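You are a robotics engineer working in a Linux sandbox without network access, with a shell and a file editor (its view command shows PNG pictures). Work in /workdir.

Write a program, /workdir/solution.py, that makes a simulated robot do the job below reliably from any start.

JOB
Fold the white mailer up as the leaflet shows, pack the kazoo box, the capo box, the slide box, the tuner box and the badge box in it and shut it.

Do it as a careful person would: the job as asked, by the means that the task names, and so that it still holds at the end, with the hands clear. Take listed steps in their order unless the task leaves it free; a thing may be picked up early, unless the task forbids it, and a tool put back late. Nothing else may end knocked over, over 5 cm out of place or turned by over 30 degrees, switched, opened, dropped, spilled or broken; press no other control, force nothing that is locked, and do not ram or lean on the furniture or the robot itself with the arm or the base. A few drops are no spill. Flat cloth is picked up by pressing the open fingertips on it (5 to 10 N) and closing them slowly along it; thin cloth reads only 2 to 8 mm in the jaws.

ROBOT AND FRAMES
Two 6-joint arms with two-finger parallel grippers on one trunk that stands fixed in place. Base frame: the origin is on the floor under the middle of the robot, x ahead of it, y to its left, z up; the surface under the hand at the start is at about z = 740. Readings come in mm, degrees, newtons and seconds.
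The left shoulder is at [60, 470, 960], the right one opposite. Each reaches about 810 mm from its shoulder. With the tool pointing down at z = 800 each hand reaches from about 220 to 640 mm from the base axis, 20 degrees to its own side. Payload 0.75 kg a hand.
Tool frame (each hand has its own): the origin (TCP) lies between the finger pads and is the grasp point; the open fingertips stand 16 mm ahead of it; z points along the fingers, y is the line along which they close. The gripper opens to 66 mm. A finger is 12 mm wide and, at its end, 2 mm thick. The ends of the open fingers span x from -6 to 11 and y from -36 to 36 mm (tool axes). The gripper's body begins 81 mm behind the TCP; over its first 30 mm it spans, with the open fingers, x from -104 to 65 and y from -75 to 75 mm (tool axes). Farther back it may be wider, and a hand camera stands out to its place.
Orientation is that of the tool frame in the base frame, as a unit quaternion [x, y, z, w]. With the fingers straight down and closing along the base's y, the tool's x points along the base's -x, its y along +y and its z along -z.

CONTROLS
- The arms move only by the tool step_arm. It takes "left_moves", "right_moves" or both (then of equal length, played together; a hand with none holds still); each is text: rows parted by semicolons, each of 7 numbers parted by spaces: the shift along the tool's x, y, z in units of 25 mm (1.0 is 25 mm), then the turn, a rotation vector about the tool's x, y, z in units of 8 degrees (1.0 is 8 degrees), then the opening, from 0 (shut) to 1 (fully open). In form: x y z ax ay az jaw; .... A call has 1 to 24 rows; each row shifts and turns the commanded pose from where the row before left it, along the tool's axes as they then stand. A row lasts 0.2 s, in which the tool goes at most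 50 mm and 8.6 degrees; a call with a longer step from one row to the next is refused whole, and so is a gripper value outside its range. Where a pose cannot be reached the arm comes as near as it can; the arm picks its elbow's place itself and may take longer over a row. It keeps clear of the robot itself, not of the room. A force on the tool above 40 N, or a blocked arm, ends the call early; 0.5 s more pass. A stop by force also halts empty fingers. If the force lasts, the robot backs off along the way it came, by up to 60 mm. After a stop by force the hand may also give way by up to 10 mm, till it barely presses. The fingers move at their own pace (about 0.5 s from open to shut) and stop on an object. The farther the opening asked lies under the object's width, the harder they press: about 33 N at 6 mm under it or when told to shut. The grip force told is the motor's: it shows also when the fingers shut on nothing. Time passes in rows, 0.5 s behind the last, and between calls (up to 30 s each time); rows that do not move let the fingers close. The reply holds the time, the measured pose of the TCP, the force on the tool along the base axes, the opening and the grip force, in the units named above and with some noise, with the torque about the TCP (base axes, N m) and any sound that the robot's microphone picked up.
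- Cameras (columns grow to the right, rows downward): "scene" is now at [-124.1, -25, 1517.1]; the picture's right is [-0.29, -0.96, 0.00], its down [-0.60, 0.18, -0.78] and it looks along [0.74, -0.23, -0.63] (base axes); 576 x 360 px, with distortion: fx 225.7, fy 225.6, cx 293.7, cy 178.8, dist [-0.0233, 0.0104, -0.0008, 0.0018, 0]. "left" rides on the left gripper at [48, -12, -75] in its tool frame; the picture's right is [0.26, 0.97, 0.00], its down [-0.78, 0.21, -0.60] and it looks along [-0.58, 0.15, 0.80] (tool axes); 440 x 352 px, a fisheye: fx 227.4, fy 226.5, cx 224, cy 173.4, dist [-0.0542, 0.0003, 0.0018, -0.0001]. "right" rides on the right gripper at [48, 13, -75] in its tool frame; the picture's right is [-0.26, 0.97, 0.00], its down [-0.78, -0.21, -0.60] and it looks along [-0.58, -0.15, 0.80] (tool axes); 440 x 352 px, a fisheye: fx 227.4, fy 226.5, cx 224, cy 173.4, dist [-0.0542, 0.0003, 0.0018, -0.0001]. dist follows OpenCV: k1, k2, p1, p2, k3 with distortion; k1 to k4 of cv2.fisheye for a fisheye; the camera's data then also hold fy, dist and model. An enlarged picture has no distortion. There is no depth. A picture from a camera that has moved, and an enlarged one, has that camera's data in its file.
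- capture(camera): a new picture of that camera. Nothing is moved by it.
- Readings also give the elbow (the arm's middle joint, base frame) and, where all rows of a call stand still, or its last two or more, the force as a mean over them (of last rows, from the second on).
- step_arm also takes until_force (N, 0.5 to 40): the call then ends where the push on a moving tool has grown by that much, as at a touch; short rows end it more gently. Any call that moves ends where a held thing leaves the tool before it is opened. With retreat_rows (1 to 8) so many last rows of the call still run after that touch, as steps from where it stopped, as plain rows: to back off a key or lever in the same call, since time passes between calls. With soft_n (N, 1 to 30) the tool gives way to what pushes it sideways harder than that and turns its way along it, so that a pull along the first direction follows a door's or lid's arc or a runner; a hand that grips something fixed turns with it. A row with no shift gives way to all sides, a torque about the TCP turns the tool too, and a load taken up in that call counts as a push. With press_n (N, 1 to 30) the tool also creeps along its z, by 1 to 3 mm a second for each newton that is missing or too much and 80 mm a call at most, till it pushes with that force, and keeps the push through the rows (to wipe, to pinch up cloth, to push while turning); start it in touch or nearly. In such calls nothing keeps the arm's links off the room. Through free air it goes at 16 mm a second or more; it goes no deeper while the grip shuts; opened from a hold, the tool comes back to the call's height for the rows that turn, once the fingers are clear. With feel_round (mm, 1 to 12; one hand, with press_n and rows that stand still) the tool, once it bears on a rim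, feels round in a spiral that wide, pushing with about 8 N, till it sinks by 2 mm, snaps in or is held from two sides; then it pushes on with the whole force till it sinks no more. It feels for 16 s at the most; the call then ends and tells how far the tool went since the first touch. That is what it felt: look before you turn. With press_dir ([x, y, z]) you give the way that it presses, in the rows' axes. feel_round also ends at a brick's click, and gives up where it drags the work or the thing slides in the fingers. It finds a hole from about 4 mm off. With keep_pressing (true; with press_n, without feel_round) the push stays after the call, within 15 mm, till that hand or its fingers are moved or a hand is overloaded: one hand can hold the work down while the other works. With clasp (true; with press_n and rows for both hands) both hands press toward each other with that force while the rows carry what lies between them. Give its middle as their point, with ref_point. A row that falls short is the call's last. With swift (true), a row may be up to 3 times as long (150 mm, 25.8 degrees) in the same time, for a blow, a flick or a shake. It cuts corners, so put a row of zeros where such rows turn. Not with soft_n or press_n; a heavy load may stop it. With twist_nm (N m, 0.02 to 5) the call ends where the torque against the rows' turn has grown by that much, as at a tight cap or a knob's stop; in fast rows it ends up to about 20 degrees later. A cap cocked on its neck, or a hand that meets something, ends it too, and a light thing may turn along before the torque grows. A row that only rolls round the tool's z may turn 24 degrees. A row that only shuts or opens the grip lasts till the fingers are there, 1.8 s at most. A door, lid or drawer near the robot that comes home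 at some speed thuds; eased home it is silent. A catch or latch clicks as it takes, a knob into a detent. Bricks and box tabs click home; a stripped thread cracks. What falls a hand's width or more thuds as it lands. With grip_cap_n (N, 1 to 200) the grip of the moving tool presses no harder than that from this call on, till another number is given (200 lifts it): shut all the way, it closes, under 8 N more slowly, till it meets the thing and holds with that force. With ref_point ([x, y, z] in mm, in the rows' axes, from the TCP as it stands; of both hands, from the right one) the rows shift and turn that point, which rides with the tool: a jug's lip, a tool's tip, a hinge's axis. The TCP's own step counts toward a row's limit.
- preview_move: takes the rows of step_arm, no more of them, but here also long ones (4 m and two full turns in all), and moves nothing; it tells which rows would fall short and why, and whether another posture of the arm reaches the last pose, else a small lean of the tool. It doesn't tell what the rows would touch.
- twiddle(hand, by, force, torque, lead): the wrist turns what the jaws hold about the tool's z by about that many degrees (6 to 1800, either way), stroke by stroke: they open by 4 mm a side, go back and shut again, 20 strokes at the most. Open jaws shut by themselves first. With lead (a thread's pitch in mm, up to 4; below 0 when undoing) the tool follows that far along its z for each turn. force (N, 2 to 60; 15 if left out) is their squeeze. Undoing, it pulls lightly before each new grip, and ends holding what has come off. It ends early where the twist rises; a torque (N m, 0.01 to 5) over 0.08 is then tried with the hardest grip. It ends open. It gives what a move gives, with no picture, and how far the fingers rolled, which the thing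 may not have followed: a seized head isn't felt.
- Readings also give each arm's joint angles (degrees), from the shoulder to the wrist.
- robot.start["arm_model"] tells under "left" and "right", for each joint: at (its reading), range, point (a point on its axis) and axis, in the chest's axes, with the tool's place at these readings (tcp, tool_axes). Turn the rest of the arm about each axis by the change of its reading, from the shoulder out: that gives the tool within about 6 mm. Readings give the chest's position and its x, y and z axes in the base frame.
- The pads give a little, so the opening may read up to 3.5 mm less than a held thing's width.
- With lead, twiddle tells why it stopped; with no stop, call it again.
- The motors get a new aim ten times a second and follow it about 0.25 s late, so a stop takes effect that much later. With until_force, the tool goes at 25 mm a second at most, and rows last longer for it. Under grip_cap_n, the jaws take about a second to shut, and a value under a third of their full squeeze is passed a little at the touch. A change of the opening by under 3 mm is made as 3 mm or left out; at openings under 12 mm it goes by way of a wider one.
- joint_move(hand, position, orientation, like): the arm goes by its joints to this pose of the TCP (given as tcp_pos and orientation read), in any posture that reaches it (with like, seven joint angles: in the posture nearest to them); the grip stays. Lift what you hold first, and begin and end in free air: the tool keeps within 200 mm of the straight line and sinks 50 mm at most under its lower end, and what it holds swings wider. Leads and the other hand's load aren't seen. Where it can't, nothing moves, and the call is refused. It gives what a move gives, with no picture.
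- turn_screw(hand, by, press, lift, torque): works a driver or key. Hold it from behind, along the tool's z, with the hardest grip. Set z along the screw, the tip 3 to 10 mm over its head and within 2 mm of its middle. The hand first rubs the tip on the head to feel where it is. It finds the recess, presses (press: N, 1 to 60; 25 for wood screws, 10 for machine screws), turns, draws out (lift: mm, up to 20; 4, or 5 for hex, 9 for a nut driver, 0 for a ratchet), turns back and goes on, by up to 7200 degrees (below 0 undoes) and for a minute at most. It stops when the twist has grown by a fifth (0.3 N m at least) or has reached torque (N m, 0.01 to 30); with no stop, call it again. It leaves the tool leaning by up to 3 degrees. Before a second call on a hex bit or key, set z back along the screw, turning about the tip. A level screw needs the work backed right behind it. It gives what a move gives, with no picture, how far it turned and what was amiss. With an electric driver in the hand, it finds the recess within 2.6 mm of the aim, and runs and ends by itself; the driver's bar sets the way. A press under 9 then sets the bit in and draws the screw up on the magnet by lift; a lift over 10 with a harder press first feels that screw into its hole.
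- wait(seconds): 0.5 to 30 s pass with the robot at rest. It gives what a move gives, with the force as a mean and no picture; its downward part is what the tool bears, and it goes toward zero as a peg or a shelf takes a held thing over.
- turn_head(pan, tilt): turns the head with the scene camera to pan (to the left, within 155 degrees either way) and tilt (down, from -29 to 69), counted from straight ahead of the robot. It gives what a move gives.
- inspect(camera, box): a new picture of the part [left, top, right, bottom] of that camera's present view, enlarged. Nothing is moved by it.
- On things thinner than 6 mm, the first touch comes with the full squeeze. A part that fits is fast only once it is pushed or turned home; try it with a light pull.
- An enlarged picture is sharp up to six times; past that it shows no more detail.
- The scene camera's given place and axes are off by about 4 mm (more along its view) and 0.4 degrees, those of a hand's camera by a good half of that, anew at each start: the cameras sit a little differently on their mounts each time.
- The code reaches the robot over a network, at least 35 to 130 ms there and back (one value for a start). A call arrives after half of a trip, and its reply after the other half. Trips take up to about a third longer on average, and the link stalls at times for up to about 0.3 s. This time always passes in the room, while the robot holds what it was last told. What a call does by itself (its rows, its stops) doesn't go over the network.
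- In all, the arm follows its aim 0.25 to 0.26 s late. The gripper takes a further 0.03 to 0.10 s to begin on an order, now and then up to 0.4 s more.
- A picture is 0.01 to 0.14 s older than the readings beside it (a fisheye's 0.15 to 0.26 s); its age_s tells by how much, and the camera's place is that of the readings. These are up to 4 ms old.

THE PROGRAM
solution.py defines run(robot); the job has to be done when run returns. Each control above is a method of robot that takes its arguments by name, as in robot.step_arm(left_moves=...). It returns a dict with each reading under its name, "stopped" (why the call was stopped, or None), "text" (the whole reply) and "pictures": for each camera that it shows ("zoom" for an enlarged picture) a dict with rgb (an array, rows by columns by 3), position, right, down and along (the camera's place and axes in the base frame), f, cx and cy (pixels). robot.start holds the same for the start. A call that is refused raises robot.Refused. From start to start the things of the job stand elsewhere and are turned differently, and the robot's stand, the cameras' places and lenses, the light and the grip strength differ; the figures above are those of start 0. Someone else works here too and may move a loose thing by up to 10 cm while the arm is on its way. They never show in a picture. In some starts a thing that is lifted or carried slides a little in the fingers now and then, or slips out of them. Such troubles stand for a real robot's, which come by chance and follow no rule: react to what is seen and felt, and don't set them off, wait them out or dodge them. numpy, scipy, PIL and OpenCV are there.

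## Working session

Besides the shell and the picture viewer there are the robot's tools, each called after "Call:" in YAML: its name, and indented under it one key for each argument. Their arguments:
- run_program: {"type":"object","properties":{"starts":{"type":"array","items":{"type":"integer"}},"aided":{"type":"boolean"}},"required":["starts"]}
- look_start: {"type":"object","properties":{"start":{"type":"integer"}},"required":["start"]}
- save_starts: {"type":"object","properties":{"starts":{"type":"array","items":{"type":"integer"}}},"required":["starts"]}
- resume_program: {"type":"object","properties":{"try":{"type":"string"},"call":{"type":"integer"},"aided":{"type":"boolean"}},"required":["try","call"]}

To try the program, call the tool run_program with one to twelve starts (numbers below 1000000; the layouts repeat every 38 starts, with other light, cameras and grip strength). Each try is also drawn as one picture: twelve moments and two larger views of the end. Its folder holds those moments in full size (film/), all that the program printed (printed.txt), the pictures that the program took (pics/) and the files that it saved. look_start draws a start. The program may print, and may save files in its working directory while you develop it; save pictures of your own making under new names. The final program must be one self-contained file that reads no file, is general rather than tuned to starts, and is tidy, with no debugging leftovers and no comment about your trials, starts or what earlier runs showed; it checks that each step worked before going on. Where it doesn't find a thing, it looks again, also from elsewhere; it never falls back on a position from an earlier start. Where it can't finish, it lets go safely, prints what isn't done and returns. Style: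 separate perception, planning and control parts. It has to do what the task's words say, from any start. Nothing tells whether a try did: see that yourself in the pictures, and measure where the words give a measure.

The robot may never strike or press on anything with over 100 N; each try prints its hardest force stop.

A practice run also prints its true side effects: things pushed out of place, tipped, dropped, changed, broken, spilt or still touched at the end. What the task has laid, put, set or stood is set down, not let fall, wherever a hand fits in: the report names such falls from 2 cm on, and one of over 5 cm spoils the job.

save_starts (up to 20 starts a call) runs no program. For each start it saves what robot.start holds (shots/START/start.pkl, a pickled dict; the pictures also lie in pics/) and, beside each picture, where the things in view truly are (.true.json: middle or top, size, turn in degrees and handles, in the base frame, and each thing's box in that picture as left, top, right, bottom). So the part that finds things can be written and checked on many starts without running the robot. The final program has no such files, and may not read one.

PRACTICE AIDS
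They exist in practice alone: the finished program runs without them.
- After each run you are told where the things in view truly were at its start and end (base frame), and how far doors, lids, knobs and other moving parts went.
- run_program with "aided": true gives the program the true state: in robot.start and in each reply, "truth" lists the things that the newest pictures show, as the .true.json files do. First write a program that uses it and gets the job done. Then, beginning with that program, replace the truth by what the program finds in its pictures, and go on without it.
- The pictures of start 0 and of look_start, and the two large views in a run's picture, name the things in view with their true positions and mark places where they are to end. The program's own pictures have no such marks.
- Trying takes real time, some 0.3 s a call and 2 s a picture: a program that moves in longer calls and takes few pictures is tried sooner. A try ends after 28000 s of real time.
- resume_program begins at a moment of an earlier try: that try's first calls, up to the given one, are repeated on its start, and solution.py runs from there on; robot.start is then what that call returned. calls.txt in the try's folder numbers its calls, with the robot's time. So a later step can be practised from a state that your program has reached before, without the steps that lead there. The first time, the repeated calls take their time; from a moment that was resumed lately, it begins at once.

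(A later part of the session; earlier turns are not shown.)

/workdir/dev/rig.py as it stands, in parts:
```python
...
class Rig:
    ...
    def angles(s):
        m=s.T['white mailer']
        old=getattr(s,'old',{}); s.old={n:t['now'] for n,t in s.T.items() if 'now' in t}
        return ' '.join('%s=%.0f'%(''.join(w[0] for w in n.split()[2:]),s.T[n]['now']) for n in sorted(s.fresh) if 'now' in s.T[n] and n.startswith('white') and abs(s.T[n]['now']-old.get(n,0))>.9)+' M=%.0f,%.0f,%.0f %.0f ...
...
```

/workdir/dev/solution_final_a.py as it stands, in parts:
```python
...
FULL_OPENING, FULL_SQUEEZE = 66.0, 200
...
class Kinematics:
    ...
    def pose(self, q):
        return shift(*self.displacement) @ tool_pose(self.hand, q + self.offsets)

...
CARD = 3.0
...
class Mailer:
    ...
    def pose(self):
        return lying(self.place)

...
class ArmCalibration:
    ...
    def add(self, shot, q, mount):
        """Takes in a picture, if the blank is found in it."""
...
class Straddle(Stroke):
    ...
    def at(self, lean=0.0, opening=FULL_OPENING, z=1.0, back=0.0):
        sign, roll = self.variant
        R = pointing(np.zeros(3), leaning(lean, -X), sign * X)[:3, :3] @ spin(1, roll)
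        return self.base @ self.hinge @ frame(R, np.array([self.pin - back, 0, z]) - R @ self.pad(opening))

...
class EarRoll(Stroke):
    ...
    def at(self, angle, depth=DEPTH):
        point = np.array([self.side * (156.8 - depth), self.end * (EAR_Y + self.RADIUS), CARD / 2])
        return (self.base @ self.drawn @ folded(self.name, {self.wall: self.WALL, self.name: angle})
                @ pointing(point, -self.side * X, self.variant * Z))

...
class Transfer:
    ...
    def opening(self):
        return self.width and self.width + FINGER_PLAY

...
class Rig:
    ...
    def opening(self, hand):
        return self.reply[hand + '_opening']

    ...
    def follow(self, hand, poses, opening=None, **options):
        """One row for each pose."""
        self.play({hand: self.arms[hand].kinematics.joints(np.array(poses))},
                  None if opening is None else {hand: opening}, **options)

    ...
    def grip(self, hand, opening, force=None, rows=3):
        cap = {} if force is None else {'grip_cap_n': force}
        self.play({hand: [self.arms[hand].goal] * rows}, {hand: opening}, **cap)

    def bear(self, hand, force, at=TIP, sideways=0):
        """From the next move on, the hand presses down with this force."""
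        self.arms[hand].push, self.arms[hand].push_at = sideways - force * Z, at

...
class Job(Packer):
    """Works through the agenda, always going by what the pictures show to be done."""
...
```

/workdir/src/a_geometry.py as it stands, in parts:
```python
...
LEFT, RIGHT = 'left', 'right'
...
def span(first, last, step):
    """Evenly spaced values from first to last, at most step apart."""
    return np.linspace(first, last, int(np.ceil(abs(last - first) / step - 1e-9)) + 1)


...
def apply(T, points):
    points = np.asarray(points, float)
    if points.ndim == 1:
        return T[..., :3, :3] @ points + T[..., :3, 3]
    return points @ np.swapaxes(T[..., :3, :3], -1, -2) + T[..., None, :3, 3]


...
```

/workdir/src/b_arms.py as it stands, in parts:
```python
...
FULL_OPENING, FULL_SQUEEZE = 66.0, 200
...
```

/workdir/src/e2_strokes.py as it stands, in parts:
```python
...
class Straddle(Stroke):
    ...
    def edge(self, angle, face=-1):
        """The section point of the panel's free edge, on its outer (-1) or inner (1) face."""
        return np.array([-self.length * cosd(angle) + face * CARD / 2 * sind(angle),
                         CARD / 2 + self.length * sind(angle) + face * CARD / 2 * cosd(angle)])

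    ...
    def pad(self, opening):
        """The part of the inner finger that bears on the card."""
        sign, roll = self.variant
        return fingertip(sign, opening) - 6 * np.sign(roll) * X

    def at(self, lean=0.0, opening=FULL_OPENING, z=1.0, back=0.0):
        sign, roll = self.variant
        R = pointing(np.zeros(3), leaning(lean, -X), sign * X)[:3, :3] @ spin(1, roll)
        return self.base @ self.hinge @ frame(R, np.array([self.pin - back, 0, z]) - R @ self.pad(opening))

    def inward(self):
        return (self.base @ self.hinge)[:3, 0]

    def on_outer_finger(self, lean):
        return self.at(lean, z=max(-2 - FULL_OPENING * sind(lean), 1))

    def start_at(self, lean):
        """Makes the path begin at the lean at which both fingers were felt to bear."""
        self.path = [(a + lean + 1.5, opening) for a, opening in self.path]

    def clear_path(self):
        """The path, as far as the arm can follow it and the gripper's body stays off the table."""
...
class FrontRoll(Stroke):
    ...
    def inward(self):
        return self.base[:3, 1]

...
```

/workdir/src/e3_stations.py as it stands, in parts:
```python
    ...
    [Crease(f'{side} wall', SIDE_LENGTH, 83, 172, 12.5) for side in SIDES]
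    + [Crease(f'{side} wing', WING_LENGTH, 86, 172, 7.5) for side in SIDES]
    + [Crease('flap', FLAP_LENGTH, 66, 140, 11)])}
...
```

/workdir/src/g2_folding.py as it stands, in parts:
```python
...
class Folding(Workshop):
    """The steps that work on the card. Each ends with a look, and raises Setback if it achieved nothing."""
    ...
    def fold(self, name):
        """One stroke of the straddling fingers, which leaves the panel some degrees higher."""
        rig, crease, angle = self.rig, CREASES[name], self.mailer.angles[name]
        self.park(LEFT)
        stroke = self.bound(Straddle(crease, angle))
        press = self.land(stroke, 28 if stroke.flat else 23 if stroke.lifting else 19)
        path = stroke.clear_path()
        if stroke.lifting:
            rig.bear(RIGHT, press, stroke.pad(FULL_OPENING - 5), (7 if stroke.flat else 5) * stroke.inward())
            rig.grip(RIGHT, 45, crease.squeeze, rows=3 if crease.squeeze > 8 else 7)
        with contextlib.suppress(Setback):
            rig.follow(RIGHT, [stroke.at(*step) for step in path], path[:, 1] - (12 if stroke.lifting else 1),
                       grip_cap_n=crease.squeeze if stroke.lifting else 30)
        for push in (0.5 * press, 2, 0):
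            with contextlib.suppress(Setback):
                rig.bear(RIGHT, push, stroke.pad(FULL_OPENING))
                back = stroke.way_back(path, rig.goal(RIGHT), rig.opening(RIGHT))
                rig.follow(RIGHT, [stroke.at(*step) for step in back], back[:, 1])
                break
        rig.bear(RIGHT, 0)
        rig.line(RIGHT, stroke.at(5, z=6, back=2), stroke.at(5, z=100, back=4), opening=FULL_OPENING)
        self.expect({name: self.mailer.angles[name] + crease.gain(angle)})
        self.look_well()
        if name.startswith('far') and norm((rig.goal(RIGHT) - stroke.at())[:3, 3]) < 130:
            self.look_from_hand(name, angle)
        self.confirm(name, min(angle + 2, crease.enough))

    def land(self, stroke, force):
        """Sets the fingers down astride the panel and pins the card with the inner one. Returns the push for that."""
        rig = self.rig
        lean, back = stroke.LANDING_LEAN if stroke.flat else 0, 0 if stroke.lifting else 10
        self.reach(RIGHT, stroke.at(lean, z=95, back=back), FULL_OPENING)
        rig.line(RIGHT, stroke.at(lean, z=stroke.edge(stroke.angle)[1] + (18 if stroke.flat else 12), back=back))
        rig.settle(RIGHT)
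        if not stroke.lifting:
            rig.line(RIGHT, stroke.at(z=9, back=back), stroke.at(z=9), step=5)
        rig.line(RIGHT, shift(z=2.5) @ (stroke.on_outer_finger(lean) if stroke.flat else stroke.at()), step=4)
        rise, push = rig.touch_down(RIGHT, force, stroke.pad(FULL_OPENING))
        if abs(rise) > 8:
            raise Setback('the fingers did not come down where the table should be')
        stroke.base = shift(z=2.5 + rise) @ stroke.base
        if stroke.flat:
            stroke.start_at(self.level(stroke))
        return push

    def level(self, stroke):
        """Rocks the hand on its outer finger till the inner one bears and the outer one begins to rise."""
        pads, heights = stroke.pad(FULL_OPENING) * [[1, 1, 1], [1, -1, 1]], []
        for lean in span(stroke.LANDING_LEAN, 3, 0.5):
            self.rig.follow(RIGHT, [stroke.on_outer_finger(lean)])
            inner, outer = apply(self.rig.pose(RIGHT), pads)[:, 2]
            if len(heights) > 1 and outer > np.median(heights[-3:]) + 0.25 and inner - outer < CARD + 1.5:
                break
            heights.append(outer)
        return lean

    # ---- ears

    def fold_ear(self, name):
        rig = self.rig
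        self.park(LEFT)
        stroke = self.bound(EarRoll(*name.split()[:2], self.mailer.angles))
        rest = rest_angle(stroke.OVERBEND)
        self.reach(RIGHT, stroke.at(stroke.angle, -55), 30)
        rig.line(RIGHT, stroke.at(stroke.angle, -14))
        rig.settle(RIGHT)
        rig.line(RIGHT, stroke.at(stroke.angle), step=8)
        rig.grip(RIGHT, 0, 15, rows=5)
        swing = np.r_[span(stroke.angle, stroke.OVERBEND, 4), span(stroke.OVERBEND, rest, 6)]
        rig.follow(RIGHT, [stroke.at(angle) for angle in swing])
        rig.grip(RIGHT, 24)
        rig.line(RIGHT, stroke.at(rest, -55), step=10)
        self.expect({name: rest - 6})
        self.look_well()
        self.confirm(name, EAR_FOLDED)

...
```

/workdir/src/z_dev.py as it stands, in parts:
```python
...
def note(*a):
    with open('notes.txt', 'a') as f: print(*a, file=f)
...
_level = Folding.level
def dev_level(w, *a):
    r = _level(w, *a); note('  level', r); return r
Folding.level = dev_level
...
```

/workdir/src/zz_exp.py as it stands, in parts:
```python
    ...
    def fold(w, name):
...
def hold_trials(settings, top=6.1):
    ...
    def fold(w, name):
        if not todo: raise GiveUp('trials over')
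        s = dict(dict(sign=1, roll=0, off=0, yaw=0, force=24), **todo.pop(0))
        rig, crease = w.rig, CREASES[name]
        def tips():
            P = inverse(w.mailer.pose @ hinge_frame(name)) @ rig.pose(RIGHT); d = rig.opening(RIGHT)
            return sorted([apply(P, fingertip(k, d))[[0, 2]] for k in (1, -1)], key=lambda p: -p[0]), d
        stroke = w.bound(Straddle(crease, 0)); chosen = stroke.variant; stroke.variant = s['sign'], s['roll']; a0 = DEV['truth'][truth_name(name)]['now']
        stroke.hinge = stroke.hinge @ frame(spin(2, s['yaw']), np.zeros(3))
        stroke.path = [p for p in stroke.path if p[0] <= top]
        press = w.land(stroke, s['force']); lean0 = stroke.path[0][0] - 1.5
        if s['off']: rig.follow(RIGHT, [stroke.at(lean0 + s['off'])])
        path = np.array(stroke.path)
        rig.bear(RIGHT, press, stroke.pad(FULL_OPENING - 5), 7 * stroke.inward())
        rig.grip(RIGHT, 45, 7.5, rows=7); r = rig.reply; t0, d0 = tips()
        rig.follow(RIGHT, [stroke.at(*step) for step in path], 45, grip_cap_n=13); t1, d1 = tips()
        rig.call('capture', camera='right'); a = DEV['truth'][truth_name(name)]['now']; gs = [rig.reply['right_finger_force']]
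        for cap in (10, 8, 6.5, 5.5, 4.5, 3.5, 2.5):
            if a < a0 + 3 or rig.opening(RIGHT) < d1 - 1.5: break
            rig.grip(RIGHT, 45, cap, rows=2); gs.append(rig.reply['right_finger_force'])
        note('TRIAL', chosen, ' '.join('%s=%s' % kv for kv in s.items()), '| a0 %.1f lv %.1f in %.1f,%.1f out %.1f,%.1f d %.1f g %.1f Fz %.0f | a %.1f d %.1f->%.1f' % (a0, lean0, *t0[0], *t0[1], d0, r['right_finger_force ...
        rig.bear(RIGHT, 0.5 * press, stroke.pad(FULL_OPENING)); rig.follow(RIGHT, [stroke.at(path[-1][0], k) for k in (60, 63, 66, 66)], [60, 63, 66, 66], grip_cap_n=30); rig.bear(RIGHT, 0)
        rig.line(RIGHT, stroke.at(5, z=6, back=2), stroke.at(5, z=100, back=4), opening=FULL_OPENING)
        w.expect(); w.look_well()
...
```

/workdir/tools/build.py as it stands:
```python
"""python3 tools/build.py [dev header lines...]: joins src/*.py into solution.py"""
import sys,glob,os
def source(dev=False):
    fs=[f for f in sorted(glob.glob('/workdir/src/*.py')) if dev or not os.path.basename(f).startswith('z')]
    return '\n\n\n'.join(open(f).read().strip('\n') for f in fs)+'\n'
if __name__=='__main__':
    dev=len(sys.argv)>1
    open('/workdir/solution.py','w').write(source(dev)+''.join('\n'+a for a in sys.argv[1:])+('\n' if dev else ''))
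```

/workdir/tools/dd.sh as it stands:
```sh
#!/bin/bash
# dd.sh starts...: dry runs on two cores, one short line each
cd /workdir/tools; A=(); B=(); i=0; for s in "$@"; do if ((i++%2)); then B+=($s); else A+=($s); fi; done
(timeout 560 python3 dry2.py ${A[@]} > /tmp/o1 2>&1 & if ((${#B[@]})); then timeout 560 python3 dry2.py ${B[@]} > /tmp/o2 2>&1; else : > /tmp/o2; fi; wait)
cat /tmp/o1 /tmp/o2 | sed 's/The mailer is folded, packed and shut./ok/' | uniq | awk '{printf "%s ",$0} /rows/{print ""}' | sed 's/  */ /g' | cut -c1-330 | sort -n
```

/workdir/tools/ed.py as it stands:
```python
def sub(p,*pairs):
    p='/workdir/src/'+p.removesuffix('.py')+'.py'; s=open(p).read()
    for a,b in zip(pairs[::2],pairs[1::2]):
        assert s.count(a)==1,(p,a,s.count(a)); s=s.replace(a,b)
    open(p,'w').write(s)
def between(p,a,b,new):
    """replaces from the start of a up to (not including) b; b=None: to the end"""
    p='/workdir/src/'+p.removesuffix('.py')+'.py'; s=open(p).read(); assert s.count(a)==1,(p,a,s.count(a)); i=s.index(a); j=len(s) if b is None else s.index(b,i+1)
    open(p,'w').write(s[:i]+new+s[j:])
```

```bash
cd /workdir; grep "TRIAL\|move_m\|SETB" runs/122_start97/notes.txt | sed 's/TRIAL //; s/force=24//' | cut -c1-190
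```

```text
(1, 0) sign=1 roll=0 off=0 yaw=0  | a0 0.4 lv -2.0 in 12.8,2.7 out -45.6,0.3 d 57.5 g 7.9 Fz 17 | a 10.4 d 56.8->57.1 11.8 11.3 6.9 6.8 6.7 6.1 3.3 3.6
SETBACK stopped in row 1 (right hand): the force on the tool passed its limit at 40 N (the reading
(1, 0) sign=1 roll=0 off=0.5 yaw=0  | a0 0.4 lv -1.5 in 12.9,2.6 out -45.6,1.1 d 57.5 g 8.7 Fz 14 | a 9.3 d 56.8->56.8 11.1 11.1 6.9 6.5 7.4 6.9 3.7 3.2
(1, 0) sign=1 roll=0 off=1 yaw=0  | a0 0.2 lv -1.5 in 12.9,2.5 out -46.2,1.4 d 58.1 g 8.5 Fz 17 | a 0.7 d 45.6->45.6 0.2
(1, 0) sign=-1 roll=0 off=0 yaw=0  | a0 0.7 lv -1.5 in 14.3,2.6 out -45.9,0.6 d 59.2 g 4.8 Fz 16 | a 11.2 d 58.8->58.8 10.5 11.1 6.7 6.6 6.7 6.9 3.5 3.7
(1, 0) sign=-1 roll=0 off=0.5 yaw=0  | a0 0.1 lv -2.0 in 12.9,2.7 out -45.5,0.8 d 57.5 g 8.8 Fz 11 | a 8.9 d 56.1->56.4 12.5 9.7 9.7 7.1 7.2 7.1 3.8 3.8
(1, 0) sign=-1 roll=0 off=1 yaw=0  | a0 0.1 lv -2.0 in 9.3,2.6 out -45.1,1.1 d 53.4 g 8.3 Fz 17 | a 8.4 d 53.0->53.0 12.3 11.9 6.3 6.9 7.5 7.2 3.1 3.9
SETBACK stopped in row 2 (right hand): the force on the tool passed its limit at 40 N (the reading
move_mailer [ 440. -219.  186.] @203 t=1204
(1, 0) sign=1 roll=8 off=0 yaw=0  | a0 0.4 lv -2.0 in 10.6,3.0 out -45.4,0.9 d 55.1 g 9.7 Fz 17 | a 10.0 d 54.7->54.7 12.0 11.2 7.1 7.0 6.7 6.7 3.8 3.6
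(1, 0) sign=1 roll=8 off=0.5 yaw=0  | a0 0.2 lv -1.5 in 11.1,3.0 out -45.2,1.8 d 55.4 g 8.9 Fz 18 | a 9.3 d 54.7->54.7 11.5 11.5 7.2 6.8 6.5 6.9 4.1 3.2
SETBACK stopped in row 2 (right hand): the force on the tool passed its limit at 40 N (the reading
(1, 0) sign=1 roll=8 off=1 yaw=0  | a0 0.3 lv -1.5 in 11.3,3.1 out -45.8,2.5 d 56.1 g 5.0 Fz 16 | a 0.2 d 44.9->44.9 0.1
move_mailer [ 395. -345.  202.] @314 t=1331
(1, 0) sign=1 roll=-8 off=0 yaw=0  | a0 0.2 lv -2.0 in 12.7,3.3 out -45.1,1.2 d 56.8 g 8.7 Fz 16 | a 9.4 d 53.4->51.7 10.4 9.5
(1, 0) sign=1 roll=-8 off=0.5 yaw=0  | a0 0.2 lv -1.5 in 12.5,3.2 out -45.3,2.1 d 56.8 g 8.8 Fz 15 | a 0.5 d 44.2->44.2 0.0
(1, 0) sign=1 roll=-8 off=1 yaw=0  | a0 0.5 lv -2.0 in 13.3,3.2 out -44.5,2.1 d 56.8 g 9.3 Fz 19 | a 9.1 d 56.4->56.4 11.7 11.8 7.0 6.7 6.5 6.8 3.2 3.4
(1, 0) sign=1 roll=0 off=0 yaw=4  | a0 0.2 lv -2.0 in 12.2,2.8 out -45.5,0.5 d 56.8 g 6.4 Fz 12 | a 1.1 d 45.6->45.6 0.0
(1, 0) sign=1 roll=0 off=0.5 yaw=4  | a0 1.1 lv -1.5 in 12.8,2.6 out -45.1,1.4 d 57.1 g 8.8 Fz 16 | a 9.9 d 56.4->44.9 12.0 11.2 7.0 6.6 6.6 6.7 0.1
(1, 0) sign=1 roll=0 off=1 yaw=4  | a0 0.3 lv -2.0 in 12.0,2.6 out -44.9,1.6 d 56.1 g 8.5 Fz 21 | a 8.6 d 55.4->45.2 11.8 11.4 0.0
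SETBACK stopped in row 2 (right hand): the force on the tool passed its limit at 40 N (the reading
(1, 0) sign=1 roll=0 off=0 yaw=-4  | a0 0.5 lv -2.0 in 11.7,2.7 out -45.5,0.6 d 56.4 g 5.9 Fz 18 | a 10.3 d 55.8->55.8 10.5 11.2 7.2 7.2 6.9 7.2 3.5 3.1
(1, 0) sign=1 roll=0 off=0.5 yaw=-4  | a0 0.1 lv -1.5 in 13.8,2.7 out -45.8,1.4 d 58.8 g 4.7 Fz 17 | a 0.9 d 45.9->45.9 0.1
(1, 0) sign=1 roll=0 off=1 yaw=-4  | a0 0.9 lv -1.5 in 13.3,2.6 out -45.6,2.2 d 58.1 g 8.5 Fz 16 | a 7.9 d 55.8->55.8 12.3 12.3 6.7 6.2 6.6 6.6 3.1 3.6
move_mailer [ 365. -360.  208.] @589 t=1624
```

```bash
cd /workdir; python3 - <<'E'
p='src/zz_exp.py'; s=open(p).read()
s=s.replace("dict(sign=1, roll=0, off=0, yaw=0, force=24)","dict(sign=1, roll=0, off=0, yaw=0, force=24, rub=0)")
s=s.replace("""r = rig.reply; t0, d0 = tips()
""","""r = rig.reply; t0, d0 = tips(); tr = t0
        if s['rub']:
            low = lean0 + s['off'] - s['rub']; rig.follow(RIGHT, [stroke.at(low, path[0][1])] * 2, 45, grip_cap_n=3); tr, _ = tips()
            path = np.vstack([[(a, path[0][1]) for a in np.arange(low, path[0][0] - .5, 1.5)], path])
""")
s=s.replace("""rig.opening(RIGHT)), *gs)""","""rig.opening(RIGHT)), 'rubbed %.1f,%.1f %.1f,%.1f' % (*tr[0], *tr[1]), gs[-1])""")
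s=s.replace("for cap in (10, 8, 6.5, 5.5, 4.5, 3.5, 2.5):","for cap in (8, 3.5):")
open(p,'w').write(s)
E
python3 tools/build.py "adopt('115_start97',645)" "hold_trials([dict(sign=1,off=o,roll=r,yaw=y,rub=b) for r,y in ((0,0),(-8,0),(0,4),(0,-4)) for o in (0,.5,1) for b in (1.5,2.5)])"
```

```text
(no output)
```

Call:
resume_program:
  try: "114_start97"
  call: 564
  aided: true

```text
start 97: the program ran to its end; ended at 1879 s after 796 calls; force stops 6, the hardest at 46 N; side effects: none; picture: runs/123_start97/film.png
truly, at the start (base frame, mm): white mailer middle [374.0, -350.0, 741.0], turned 154.0 degrees; kazoo box middle [401.0, 201.0, 760.0], turned 9.0 degrees; white mailer inside top [373.0, -352.0, 743.0], turned 154.0 degrees; capo box middle [408.0, 129.0, 759.0], turned 2.0 degrees; slide box middle [415.0, 56.0, 761.0], turned 11.0 degrees; tuner box middle [379.0, -25.0, 760.0], turned 3.0 degrees; badge box middle [467.0, -16.0, 758.0], turned 10.0 degrees; white mailer wall top middle [438.0, -217.0, 741.0], turned to -0.0 degrees (shut 90.0, open 0.0); white mailer front wall middle [425.0, -244.0, 741.0], turned to -0.0 degrees (shut 90.0, open 0.0); white mailer inner wall middle [451.0, -190.0, 741.0], turned to -0.0 degrees (shut 90.0, open 0.0); white mailer right front ear middle [305.0, -186.0, 741.0], turned to -0.0 degrees (shut 90.0, open 0.0); white mailer left front ear middle [545.0, -302.0, 741.0], turned to -0.0 degrees (shut 90.0, open 0.0); mailer leaflet middle [670.0, -249.0, 873.0], turned -88.0 degrees; order board middle [412.0, 84.0, 744.0], turned 6.0 degrees; white mailer right side middle [254.0, -292.0, 741.0], turned to 0.0 degrees (shut 90.0, open 0.0); white mailer left side middle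 [494.0, -408.0, 741.0], turned to 0.0 degrees (shut 90.0, open 0.0)
truly, at the end (base frame, mm): white mailer middle [351.0, -379.0, 742.0], turned -146.0 degrees; kazoo box middle [401.0, 201.0, 760.0], turned 9.0 degrees; white mailer inside top [352.0, -381.0, 743.0], turned -146.0 degrees; capo box middle [408.0, 129.0, 759.0], turned 2.0 degrees; slide box middle [415.0, 56.0, 761.0], turned 11.0 degrees; tuner box middle [379.0, -25.0, 760.0], turned 3.0 degrees; badge box middle [467.0, -16.0, 758.0], turned 10.0 degrees; white mailer right back ear middle [338.0, -503.0, 769.0], turned to 74.9 degrees (shut 90.0, open 0.0); white mailer right side middle [262.0, -439.0, 768.0], turned to 88.7 degrees (shut 90.0, open 0.0); white mailer right lid wing middle [379.0, -643.0, 742.0], turned to 0.3 degrees (shut 90.0, open 0.0); white mailer back wall middle [416.0, -478.0, 742.0], turned to -0.1 degrees (shut 90.0, open 0.0); white mailer wall top middle [302.0, -306.0, 795.0], turned to 79.7 degrees (shut 90.0, open 0.0); white mailer left back ear middle [469.0, -415.0, 769.0], turned to 75.9 degrees (shut 90.0, open 0.0); white mailer lid middle [479.0, -572.0, 741.0], turned to 0.1 degrees (shut 90.0, open 0.0); white mailer inner wall middle [304.0, -309.0, 770.0], turned to 99.4 degrees (shut 90.0, open 0.0); white mailer front wall middle [300.0, -303.0, 768.0], turned to 89.6 degrees (shut 90.0, open 0.0)
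truly, parts that move: white mailer wall top turns from 90 (shut) to 0 (open) degrees: -0 at the start, -0 to 79.7 on the way, 79.7 at the end; white mailer front wall turns from 90 (shut) to 0 (open) degrees: -0 at the start, -0 to 89.6 on the way, 89.6 at the end; white mailer inner wall turns from 90 (shut) to 0 (open) degrees: -0 at the start, -0 to 99.7 on the way, 99.4 at the end; white mailer right front ear turns from 90 (shut) to 0 (open) degrees: -0 at the start, -0 to 89.6 on the way, 89.6 at the end; white mailer left front ear turns from 90 (shut) to 0 (open) degrees: -0 at the start, -0 to 89.6 on the way, 89.6 at the end; white mailer right side turns from 90 (shut) to 0 (open) degrees: 0 at the start, 0 to 89.2 on the way, 88.7 at the end; white mailer left side turns from 90 (shut) to 0 (open) degrees: 0 at the start, 0 to 88.8 on the way, 88.8 at the end; white mailer left back ear turns from 90 (shut) to 0 (open) degrees: 76.3 at the start, 75.9 to 76.3 on the way, 75.9 at the end
STOP call 34 stopped in row 2 (right hand): the force on the tool passed its limit at 40 N (the readings are from after the
Setback: stopped in row 2 (right hand): the force on the tool passed its limit at 40 N (the reading.
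STOP call 255 stopped in row 2 (right hand): the force on the tool passed its limit at 46 N (the readings are from after the
Setback: stopped in row 2 (right hand): the force on the tool passed its limit at 46 N (the reading.
STOP call 291 stopped in row 1 (right hand): the force on the tool passed its limit at 40 N (the readings are from after the
Setback: stopped in row 1 (right hand): the force on the tool passed its limit at 40 N (the reading.
STOP call 367 stopped in row 2 (right hand): the force on the tool passed its limit at 40 N (the readings are from after the
Setback: stopped in row 2 (right hand): the force on the tool passed its limit at 40 N (the reading.
STOP call 538 stopped in row 2 (right hand): the force on the tool passed its limit at 40 N (the readings are from after the
Setback: stopped in row 2 (right hand): the force on the tool passed its limit at 40 N (the reading.
STOP call 745 stopped in row 2 (right hand): the force on the tool passed its limit at 40 N (the readings are from after the
Setback: stopped in row 2 (right hand): the force on the tool passed its limit at 40 N (the reading.
Stopping: trials over. Not done: near wing, flap, back wall, packing the kazoo box and the capo box and the slide box and the tuner box and the badge box, lid.
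```

```bash
cd /workdir; grep "TRIAL\|move_m\|SETB" runs/123_start97/notes.txt | sed 's/TRIAL (1, 0) sign=1//; s/force=24//' | cut -c1-170
```

```text
 roll=0 off=0 yaw=0  rub=1.5 | a0 0.4 lv -1.5 in 11.6,2.6 out -46.9,0.7 d 57.5 g 6.6 Fz 13 | a 11.2 d 56.8->56.8 rubbed 11.7,2.3 -46.7,-0.3 3.4
SETBACK stopped in row 2 (right hand): the force on the tool passed its limit at 40 N (the reading
 roll=0 off=0 yaw=0  rub=2.5 | a0 0.2 lv -1.5 in 10.5,2.4 out -45.6,0.6 d 55.1 g 7.9 Fz 11 | a 0.7 d 44.5->44.5 rubbed 7.8,2.7 -44.8,-0.4 0.0
move_mailer [ 440. -219.  186.] @68 t=1059
 roll=0 off=0.5 yaw=0  rub=1.5 | a0 0.7 lv -1.5 in 13.2,2.3 out -44.6,1.0 d 56.8 g 9.2 Fz 16 | a 10.3 d 53.4->44.9 rubbed 15.3,2.4 -41.1,-0.3 0.1
 roll=0 off=0.5 yaw=0  rub=2.5 | a0 0.3 lv -2.0 in 13.2,2.4 out -44.1,0.6 d 56.4 g 9.2 Fz 14 | a 1.3 d 45.6->45.6 rubbed 13.6,3.6 -37.5,-0.5 0.2
move_mailer [ 395. -345.  202.] @136 t=1134
 roll=0 off=1 yaw=0  rub=1.5 | a0 1.3 lv -2.0 in 13.7,2.5 out -45.1,1.2 d 57.8 g 8.9 Fz 16 | a 9.9 d 55.8->56.1 rubbed 14.6,2.3 -42.7,-0.3 3.7
 roll=0 off=1 yaw=0  rub=2.5 | a0 0.2 lv -2.0 in 13.2,2.5 out -44.9,1.5 d 57.1 g 9.2 Fz 18 | a 9.7 d 51.7->52.0 rubbed 13.6,2.9 -43.7,-0.4 3.7
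 roll=-8 off=0 yaw=0  rub=1.5 | a0 0.2 lv -2.0 in 11.7,3.5 out -45.4,1.4 d 56.1 g 5.0 Fz 12 | a 9.4 d 51.3->51.3 rubbed 12.9,3.5 -43.4,0.6 3.2
SETBACK stopped in row 2 (right hand): the force on the tool passed its limit at 46 N (the reading
 roll=-8 off=0.5 yaw=0  rub=1.5 | a0 0.1 lv -1.0 in 11.4,3.4 out -45.6,2.7 d 56.1 g 8.5 Fz 16 | a 10.8 d 55.8->55.8 rubbed 11.6,3.0 -45.5,1.2 3.7
SETBACK stopped in row 1 (right hand): the force on the tool passed its limit at 40 N (the reading
move_mailer [ 365. -360.  208.] @297 t=1313
 roll=-8 off=0.5 yaw=0  rub=2.5 | a0 0.2 lv -1.5 in 14.7,3.4 out -44.1,1.7 d 57.8 g 9.3 Fz 23 | a 9.9 d 49.6->49.6 rubbed 9.6,3.2 -44.0,0.2 3.3
 roll=-8 off=1 yaw=0  rub=1.5 | a0 0.3 lv -1.5 in 13.1,3.2 out -45.4,2.4 d 57.5 g 8.8 Fz 19 | a 10.2 d 56.8->57.1 rubbed 13.3,3.0 -45.2,0.7 3.7
SETBACK stopped in row 2 (right hand): the force on the tool passed its limit at 40 N (the reading
 roll=-8 off=1 yaw=0  rub=2.5 | a0 0.3 lv -2.0 in 11.8,3.4 out -45.0,2.1 d 55.8 g 6.5 Fz 14 | a 8.7 d 46.9->44.9 rubbed 10.9,3.6 -42.7,0.5 7.0
 roll=0 off=0 yaw=4  rub=1.5 | a0 0.2 lv -1.5 in 14.5,2.8 out -45.1,1.0 d 58.8 g 8.8 Fz 19 | a 11.0 d 56.8->56.8 rubbed 14.7,2.3 -44.9,-0.5 3.8
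 roll=0 off=0 yaw=4  rub=2.5 | a0 0.4 lv -2.5 in 12.4,2.5 out -44.5,0.0 d 56.1 g 8.1 Fz 17 | a 7.6 d 45.6->45.6 rubbed 10.1,3.8 -44.0,-0.4 1.8
 roll=0 off=0.5 yaw=4  rub=1.5 | a0 0.2 lv -2.0 in 12.5,2.5 out -44.7,0.9 d 56.4 g 8.6 Fz 16 | a 9.8 d 55.8->55.8 rubbed 12.9,2.5 -44.3,-0.3 3.4
 roll=0 off=0.5 yaw=4  rub=2.5 | a0 0.2 lv -1.5 in 13.8,2.5 out -45.1,1.2 d 58.1 g 9.3 Fz 19 | a 10.2 d 51.3->51.3 rubbed 13.8,2.9 -44.8,-0.5 3.0
 roll=0 off=1 yaw=4  rub=1.5 | a0 0.2 lv -2.0 in 12.9,2.8 out -44.8,1.4 d 56.8 g 8.9 Fz 21 | a 10.2 d 56.1->56.1 rubbed 13.1,2.2 -44.5,-0.2 4.0
SETBACK stopped in row 2 (right hand): the force on the tool passed its limit at 40 N (the reading
move_mailer [ 350. -345.  214.] @544 t=1582
 roll=0 off=1 yaw=4  rub=2.5 | a0 0.2 lv -1.5 in 14.0,2.6 out -43.7,1.8 d 56.8 g 7.8 Fz 10 | a 9.1 d 47.9->48.3 rubbed 14.9,2.5 -40.0,-0.4 3.8
 roll=0 off=0 yaw=-4  rub=1.5 | a0 0.2 lv -1.5 in 14.0,2.7 out -44.7,1.0 d 57.8 g 8.7 Fz 14 | a 10.3 d 53.4->53.4 rubbed 13.5,2.5 -41.4,-0.3 3.8
 roll=0 off=0 yaw=-4  rub=2.5 | a0 0.1 lv -1.5 in 12.6,2.7 out -44.7,1.0 d 56.4 g 7.7 Fz 17 | a 9.1 d 45.2->45.2 rubbed 8.3,3.1 -44.2,-0.4 0.7
move_mailer [ 350. -345.  214.] @647 t=1699
 roll=0 off=0.5 yaw=-4  rub=1.5 | a0 0.7 lv -1.5 in 12.6,2.6 out -44.7,1.2 d 56.4 g 6.7 Fz 14 | a 10.3 d 54.4->54.7 rubbed 13.8,2.3 -42.1,-0.3 3.6
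 roll=0 off=0.5 yaw=-4  rub=2.5 | a0 0.2 lv -2.0 in 12.9,2.5 out -44.8,0.8 d 56.8 g 9.3 Fz 16 | a 1.1 d 43.9->43.9 rubbed 9.5,3.2 -42.9,-0.6 0.1
 roll=0 off=1 yaw=-4  rub=1.5 | a0 1.1 lv -1.5 in 14.7,2.6 out -45.0,1.7 d 58.8 g 8.3 Fz 16 | a 11.0 d 58.1->58.5 rubbed 14.9,2.3 -45.1,0.2 3.8
SETBACK stopped in row 2 (right hand): the force on the tool passed its limit at 40 N (the reading
 roll=0 off=1 yaw=-4  rub=2.5 | a0 0.2 lv -2.0 in 12.5,2.5 out -44.8,1.3 d 56.4 g 8.2 Fz 18 | a 9.6 d 49.6->49.6 rubbed 10.5,2.6 -44.0,-0.5 4.0
move_mailer [ 350. -375.  214.] @781 t=1852
```

```bash
cd /workdir/tools; python3 - <<'E'
from ed import *
sub('g2_folding.py', '''        path = stroke.clear_path()
        if stroke.lifting:
            rig.bear(RIGHT, press, stroke.pad(FULL_OPENING - 5), (7 if stroke.flat else 5) * stroke.inward())
            rig.grip(RIGHT, 45, crease.squeeze, rows=3 if crease.squeeze > 8 else 7)
''', '''        if stroke.flat:
            stroke.start_at(self.catch_flat_edge(stroke, press))
        elif stroke.lifting:
            rig.bear(RIGHT, press, stroke.pad(FULL_OPENING - 5), 5 * stroke.inward())
        if stroke.lifting:
            rig.grip(RIGHT, 45, crease.squeeze, rows=2 if stroke.flat else 3 if crease.squeeze > GENTLE_SQUEEZE else 7)
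        path = stroke.clear_path()
''', '''        if stroke.flat:
            stroke.start_at(self.level(stroke))
        return push
''', '''        return push
''')
between('g2_folding.py', '    def level(self, stroke):', '    # ---- ears', '''    def level(self, stroke):
        """Rocks the hand on its outer finger till the inner one bears and the outer one begins to rise.

        Returns the lean reached, and the height at which the outer finger stood on the table.
        """
        heights = []
        for lean in span(stroke.LANDING_LEAN, 3, 0.5):
            self.rig.follow(RIGHT, [stroke.on_outer_finger(lean)])
            inner, outer = stroke.pad_heights(self.rig.pose(RIGHT), FULL_OPENING)
            if len(heights) > 1 and outer > np.median(heights[-3:]) + 0.35 and inner - outer < CARD + 1.5:
                break
            heights.append(outer)
        return lean, np.median(heights[-3:])

    def catch_flat_edge(self, stroke, press):
        """Closes the outer finger on the panel's edge, and rubs it down to the table. Returns the lean reached.

        A finger on the table would not slide up to the edge, and one that stays above it would slip over the edge.
        """
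        rig, (lean, table) = self.rig, self.level(stroke)
        rig.bear(RIGHT, press, stroke.pad(FULL_OPENING - 5), 7 * stroke.inward())
        rig.grip(RIGHT, 45, GENTLE_SQUEEZE, rows=7)
        for _ in range(4):
            if stroke.pad_heights(rig.pose(RIGHT), rig.opening(RIGHT))[1] < table + 0.3:
                break
            lean -= 0.5
            rig.follow(RIGHT, [stroke.at(lean, stroke.path[0][1])], 45, grip_cap_n=3)
        return lean

''')
sub('e2_strokes.py', '''    def at(self, lean=0.0, opening=FULL_OPENING, z=1.0, back=0.0):''', '''    def pad_heights(self, pose, opening):
        """Of the inner and of the outer finger."""
        return apply(pose, self.pad(opening) * [[1, 1, 1], [1, -1, 1]])[:, 2]

    def at(self, lean=0.0, opening=FULL_OPENING, z=1.0, back=0.0):''')
E
grep -n "FULL_SQUEEZE" ../src/[ab]*.py; sed -n '/def level/,/# ---- ears/p' ../src/g2_folding.py | tail -8; cat ed.py
```

```text
../src/b_arms.py:10:FULL_OPENING, FULL_SQUEEZE = 66.0, 200
        for _ in range(4):
            if stroke.pad_heights(rig.pose(RIGHT), rig.opening(RIGHT))[1] < table + 0.3:
                break
            lean -= 0.5
            rig.follow(RIGHT, [stroke.at(lean, stroke.path[0][1])], 45, grip_cap_n=3)
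        return lean

    # ---- ears
def sub(p,*pairs):
    p='/workdir/src/'+p.removesuffix('.py')+'.py'; s=open(p).read()
    for a,b in zip(pairs[::2],pairs[1::2]):
        assert s.count(a)==1,(p,a,s.count(a)); s=s.replace(a,b)
    open(p,'w').write(s)
def between(p,a,b,new):
    """replaces from the start of a up to (not including) b; b=None: to the end"""
    p='/workdir/src/'+p.removesuffix('.py')+'.py'; s=open(p).read(); assert s.count(a)==1,(p,a,s.count(a)); i=s.index(a); j=len(s) if b is None else s.index(b,i+1)
    open(p,'w').write(s[:i]+new+s[j:])
```

```bash
cd /workdir/tools; python3 - <<'E'
from ed import *
sub('b_arms.py','FULL_OPENING, FULL_SQUEEZE = 66.0, 200','FULL_OPENING, FULL_SQUEEZE, GENTLE_SQUEEZE = 66.0, 200, 7.5')
sub('e3_stations.py','86, 172, 7.5)','86, 172, GENTLE_SQUEEZE)')
between('g2_folding.py','        if stroke.flat:\n            stroke.start_at(self.catch','        path = stroke.clear_path()','''        if stroke.lifting:
            self.catch_edge(stroke, press, crease.squeeze)
''')
between('g2_folding.py','    def catch_flat_edge','    # ---- ears','''    def rub_down(self, stroke, lean, table):
        """Slides the outer finger down the lightly held edge to the table. Returns the lean reached."""
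        rig = self.rig
        for _ in range(4):
            if stroke.pad_heights(rig.pose(RIGHT), rig.opening(RIGHT))[1] < table + 0.3:
                break
            lean -= 0.5
            rig.follow(RIGHT, [stroke.at(lean, stroke.path[0][1])], 45, grip_cap_n=3)
        return lean

''')
sub('g2_folding.py','    def level(self, stroke):','''    def catch_edge(self, stroke, press, squeeze):
        """Closes the outer finger on the panel's edge.

        It can reach a flat panel only while it is off the table, but holds its edge only from right down on it.
        """
        rig, levelled = self.rig, self.level(stroke) if stroke.flat else None
        rig.bear(RIGHT, press, stroke.pad(FULL_OPENING - 5), (7 if stroke.flat else 5) * stroke.inward())
        rig.grip(RIGHT, 45, GENTLE_SQUEEZE, rows=7)
        if stroke.flat:
            stroke.start_at(self.rub_down(stroke, *levelled))
        rig.grip(RIGHT, 45, squeeze, rows=2)

    def level(self, stroke):''')
sub('z_dev.py',"r = _level(w, *a); note('  level', r); return r","r = _level(w, *a); note('  level', r[0]); return r")
open('../src/z_dev.py','a').write('''_rub = Folding.rub_down
def dev_rub(w, s, lean, table):
    z = lambda: s.pad_heights(w.rig.pose(RIGHT), w.rig.opening(RIGHT))[1] - table
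    a, d = z(), w.rig.opening(RIGHT); r = _rub(w, s, lean, table); note('  rub %.1f z %.1f -> %.1f d %.1f -> %.1f' % (lean - r, a, z(), d, w.rig.opening(RIGHT)), s.variant); return r
Folding.rub_down = dev_rub
''')
open('../src/zz_exp.py','a').write('''def flats_only():
    """one stroke on each of the five flat panels"""
    done = set(); fold = Job.fold; order = ['far wing', 'near wing', 'flap', 'near wall', 'far wall']
    def g(w, name):
        try: fold(w, name)
        finally:
            if w.mailer.angles[name] > 7: done.add(name)
    Job.fold = g
    def steps(w):
        return [n for n in ['near wall', 'far wall', 'far wing', 'near wing', 'flap'] if n not in done]
    Job.open_steps = steps
''')
E
sed -n '/^class StationPlanner/,$p' ../src/e3_stations.py
```

```text
class StationPlanner:
    """Chooses places for the mailer that suit a step, and as many of the following steps as may be."""
    PLACES = grid(span(290, 560, 15), span(-510, -90, 15), span(154, 214, 6))
    ENOUGH, GOOD = 1.0, 6.0
    WELL_IN_VIEW, MOST_MOVES = -380, 3

    def __init__(self, arms, survey):
        self.arms, self.tables, self.failures = arms, {}, []
        self.full_room, self.cleared_room = Room(survey), Room(survey, BOARD_HEIGHT)

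    def room(self, step):
        return self.cleared_room if step in ('packing', 'lid') else self.full_room

    def leeway(self, step, places, angles):
        """The leeway for a step at each place; less of it near places where that step has failed."""
        leeway = task_for(step, angles).leeway(self.arms, self.room(step), places, angles)
        failed = sum(apart(places, place) < 25 for name, place in self.failures if name == step)
        return np.where(failed, np.minimum(leeway, np.maximum(np.minimum(leeway, 4) - 2 * failed, -4)), leeway)

    def suits(self, step, mailer):
        return self.leeway(step, mailer.place[None], mailer.angles)[0]

    def outlook(self, step, angles):
        """For every place, how many of the following steps could be done there too."""
        angles, count, still = dict(angles), 0, 1.0
        for name in list(AGENDA)[list(AGENDA).index(step):]:
            if name != step:
                if name not in self.tables:
                    self.tables[name] = self.leeway(name, self.PLACES, angles)
                still = np.minimum(still, np.clip(self.tables[name] / self.GOOD, 0, 1))
                count = count + still
            angles.update(AGENDA[name])
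        return count

    @staticmethod
    def routes(room, mailer, goal, stopovers):
        """The freest ways to the goal, straight or by one of the stopovers, each with what it lacks of room."""
        detours = apart(stopovers, mailer.place) + apart(stopovers, goal)
        middles = np.vstack([(mailer.place + goal) / 2, stopovers[np.argsort(detours)[:360:3]]])
        there, onward = np.linspace(mailer.place, middles, 6, axis=1), np.linspace(middles, goal, 6, axis=1)
        ways = np.concatenate([there, onward[:, 1:]], 1)
        leeway = card_leeway(room, ways.reshape(-1, 3), mailer.angles).reshape(len(ways), -1)
        lack = np.minimum(leeway.min(1) - min(leeway[0, 0] - 1.5, leeway[0, -1] - 1, 1), 0)
        return [(ways[i], lack[i]) for i in np.argsort(-lack, kind='stable')[:12]]

    def mover(self, room, mailer, route):
        """A bound stroke that takes the mailer along a route, and its leeway."""
        moves = inverse(mailer.pose) @ lying(route)
        strokes = [WallGrip(side, y, min(mailer.angles[f'{side} wall'] + 10, 89), moves)
                   for y in (15, -15, 45, -45) for side in SIDES if mailer.angles[f'{side} wall'] > 55]
        card = cKDTree(shell(mailer.angles))
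        strokes = [stroke for stroke in strokes if stroke.keeps_off(card)] or [Drag(moves)]
        merits = [stroke.merits(self.arms, room, mailer.pose[None]).max() - 0.3 * i for i, stroke in enumerate(strokes)]
        return strokes[np.argmax(merits)].bind(self.arms, room, mailer.pose), max(merits)

    def choose(self, steps, mailer, moved):
        """One of the steps, and the move that has to come before it, if any; moved counts the moves just made."""
        leeways = {step: self.suits(step, mailer) for step in steps}
        for step in sorted(steps, key=lambda step: mailer.angles.get(step, 0) < 5):
            if leeways[step] >= self.ENOUGH:
                return step, None
        moves = {step: move for step in steps for move in [self.next_move(step, mailer)] if move}
        step = max(steps, key=leeways.get)
        futile = [move.leeway < leeways[step] + 2 or apart(move.place, mailer.place) < 9 for move in moves.values()]
        if leeways[step] > -8 and (all(futile) or moved >= self.MOST_MOVES):
            return step, None
        if not moves:
            raise Setback(f'there is no room to work on the {step}')
        return max(moves.items(), key=lambda pair: pair[1].worth)

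    def next_move(self, step, mailer):
        """The best place for a step that the mailer can be taken to, or None."""
        if mailer.angles['lid'] >= LID_STUCK:
            return None
        room = self.room(step)
        can_turn = max(mailer.angles[f'{side} wall'] for side in SIDES) > 55
        places = self.PLACES if can_turn else np.unique(self.PLACES * [1, 1, 0] + Z * mailer.place[2], axis=0)
        leeway = self.leeway(step, places, mailer.angles)
        worth = 2 * np.minimum(leeway, self.GOOD) + 0.3 * leeway - 0.008 * norm((places - mailer.place) * [1, 1, 2])
        outlook = self.outlook(step, mailer.angles) if can_turn else 0
        worth += 0.03 * np.minimum(places[:, 1] - self.WELL_IN_VIEW, 0) + outlook
        stopovers = places[card_leeway(room, places, mailer.angles) > 2]
        makeshift, least = None, -6
        for i in np.argsort(-worth)[:15]:
            nearby = places[i] + (grid(span(-9, 9, 3), span(-9, 9, 4.5), span(-4, 4, 2) if can_turn else [0])
                                  if -8 < leeway[i] < self.GOOD else np.zeros((1, 3)))
            finer = self.leeway(step, nearby, mailer.angles)
            if finer.max() <= least:
                continue
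            for route, lack in self.routes(room, mailer, nearby[finer.argmax()], stopovers):
                stroke, merit = self.mover(room, mailer, route)
                tightest = min(merit, lack, finer.max())
                if tightest > least:
                    makeshift, least = Move(worth[i] + 2 * tightest, finer.max(), route[-1], stroke), tightest
                if tightest == 0:
                    return makeshift
        return makeshift
```

```bash
cd /workdir; python3 tools/build.py pass; cd tools; export OMP_NUM_THREADS=1 PYTHONPATH=$PYTHONPATH:.; ./dd.sh 0 21
```

```text
0 take_step self.do(step) ~~~~~~~^^^^^^ File "/workdir/src/g4_run.py", line 54, in do self.fold(step) ~~~~~~~~~^^^^^^ File "/workdir/src/z_dev.py", line 131, in h note(name, *[x for x in a if isinstance(x, str)], *[x.place for x in a if isinstance(x, Move)], '@%d' % DEV['n'], 't=%.0f' % w.rig.reply['t']); return f(w, *a, **k) ~^
21 take_step self.do(step) ~~~~~~~^^^^^^ File "/workdir/src/g4_run.py", line 54, in do self.fold(step) ~~~~~~~~~^^^^^^ File "/workdir/src/z_dev.py", line 131, in h note(name, *[x for x in a if isinstance(x, str)], *[x.place for x in a if isinstance(x, Move)], '@%d' % DEV['n'], 't=%.0f' % w.rig.reply['t']); return f(w, *a, **k) ~
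```

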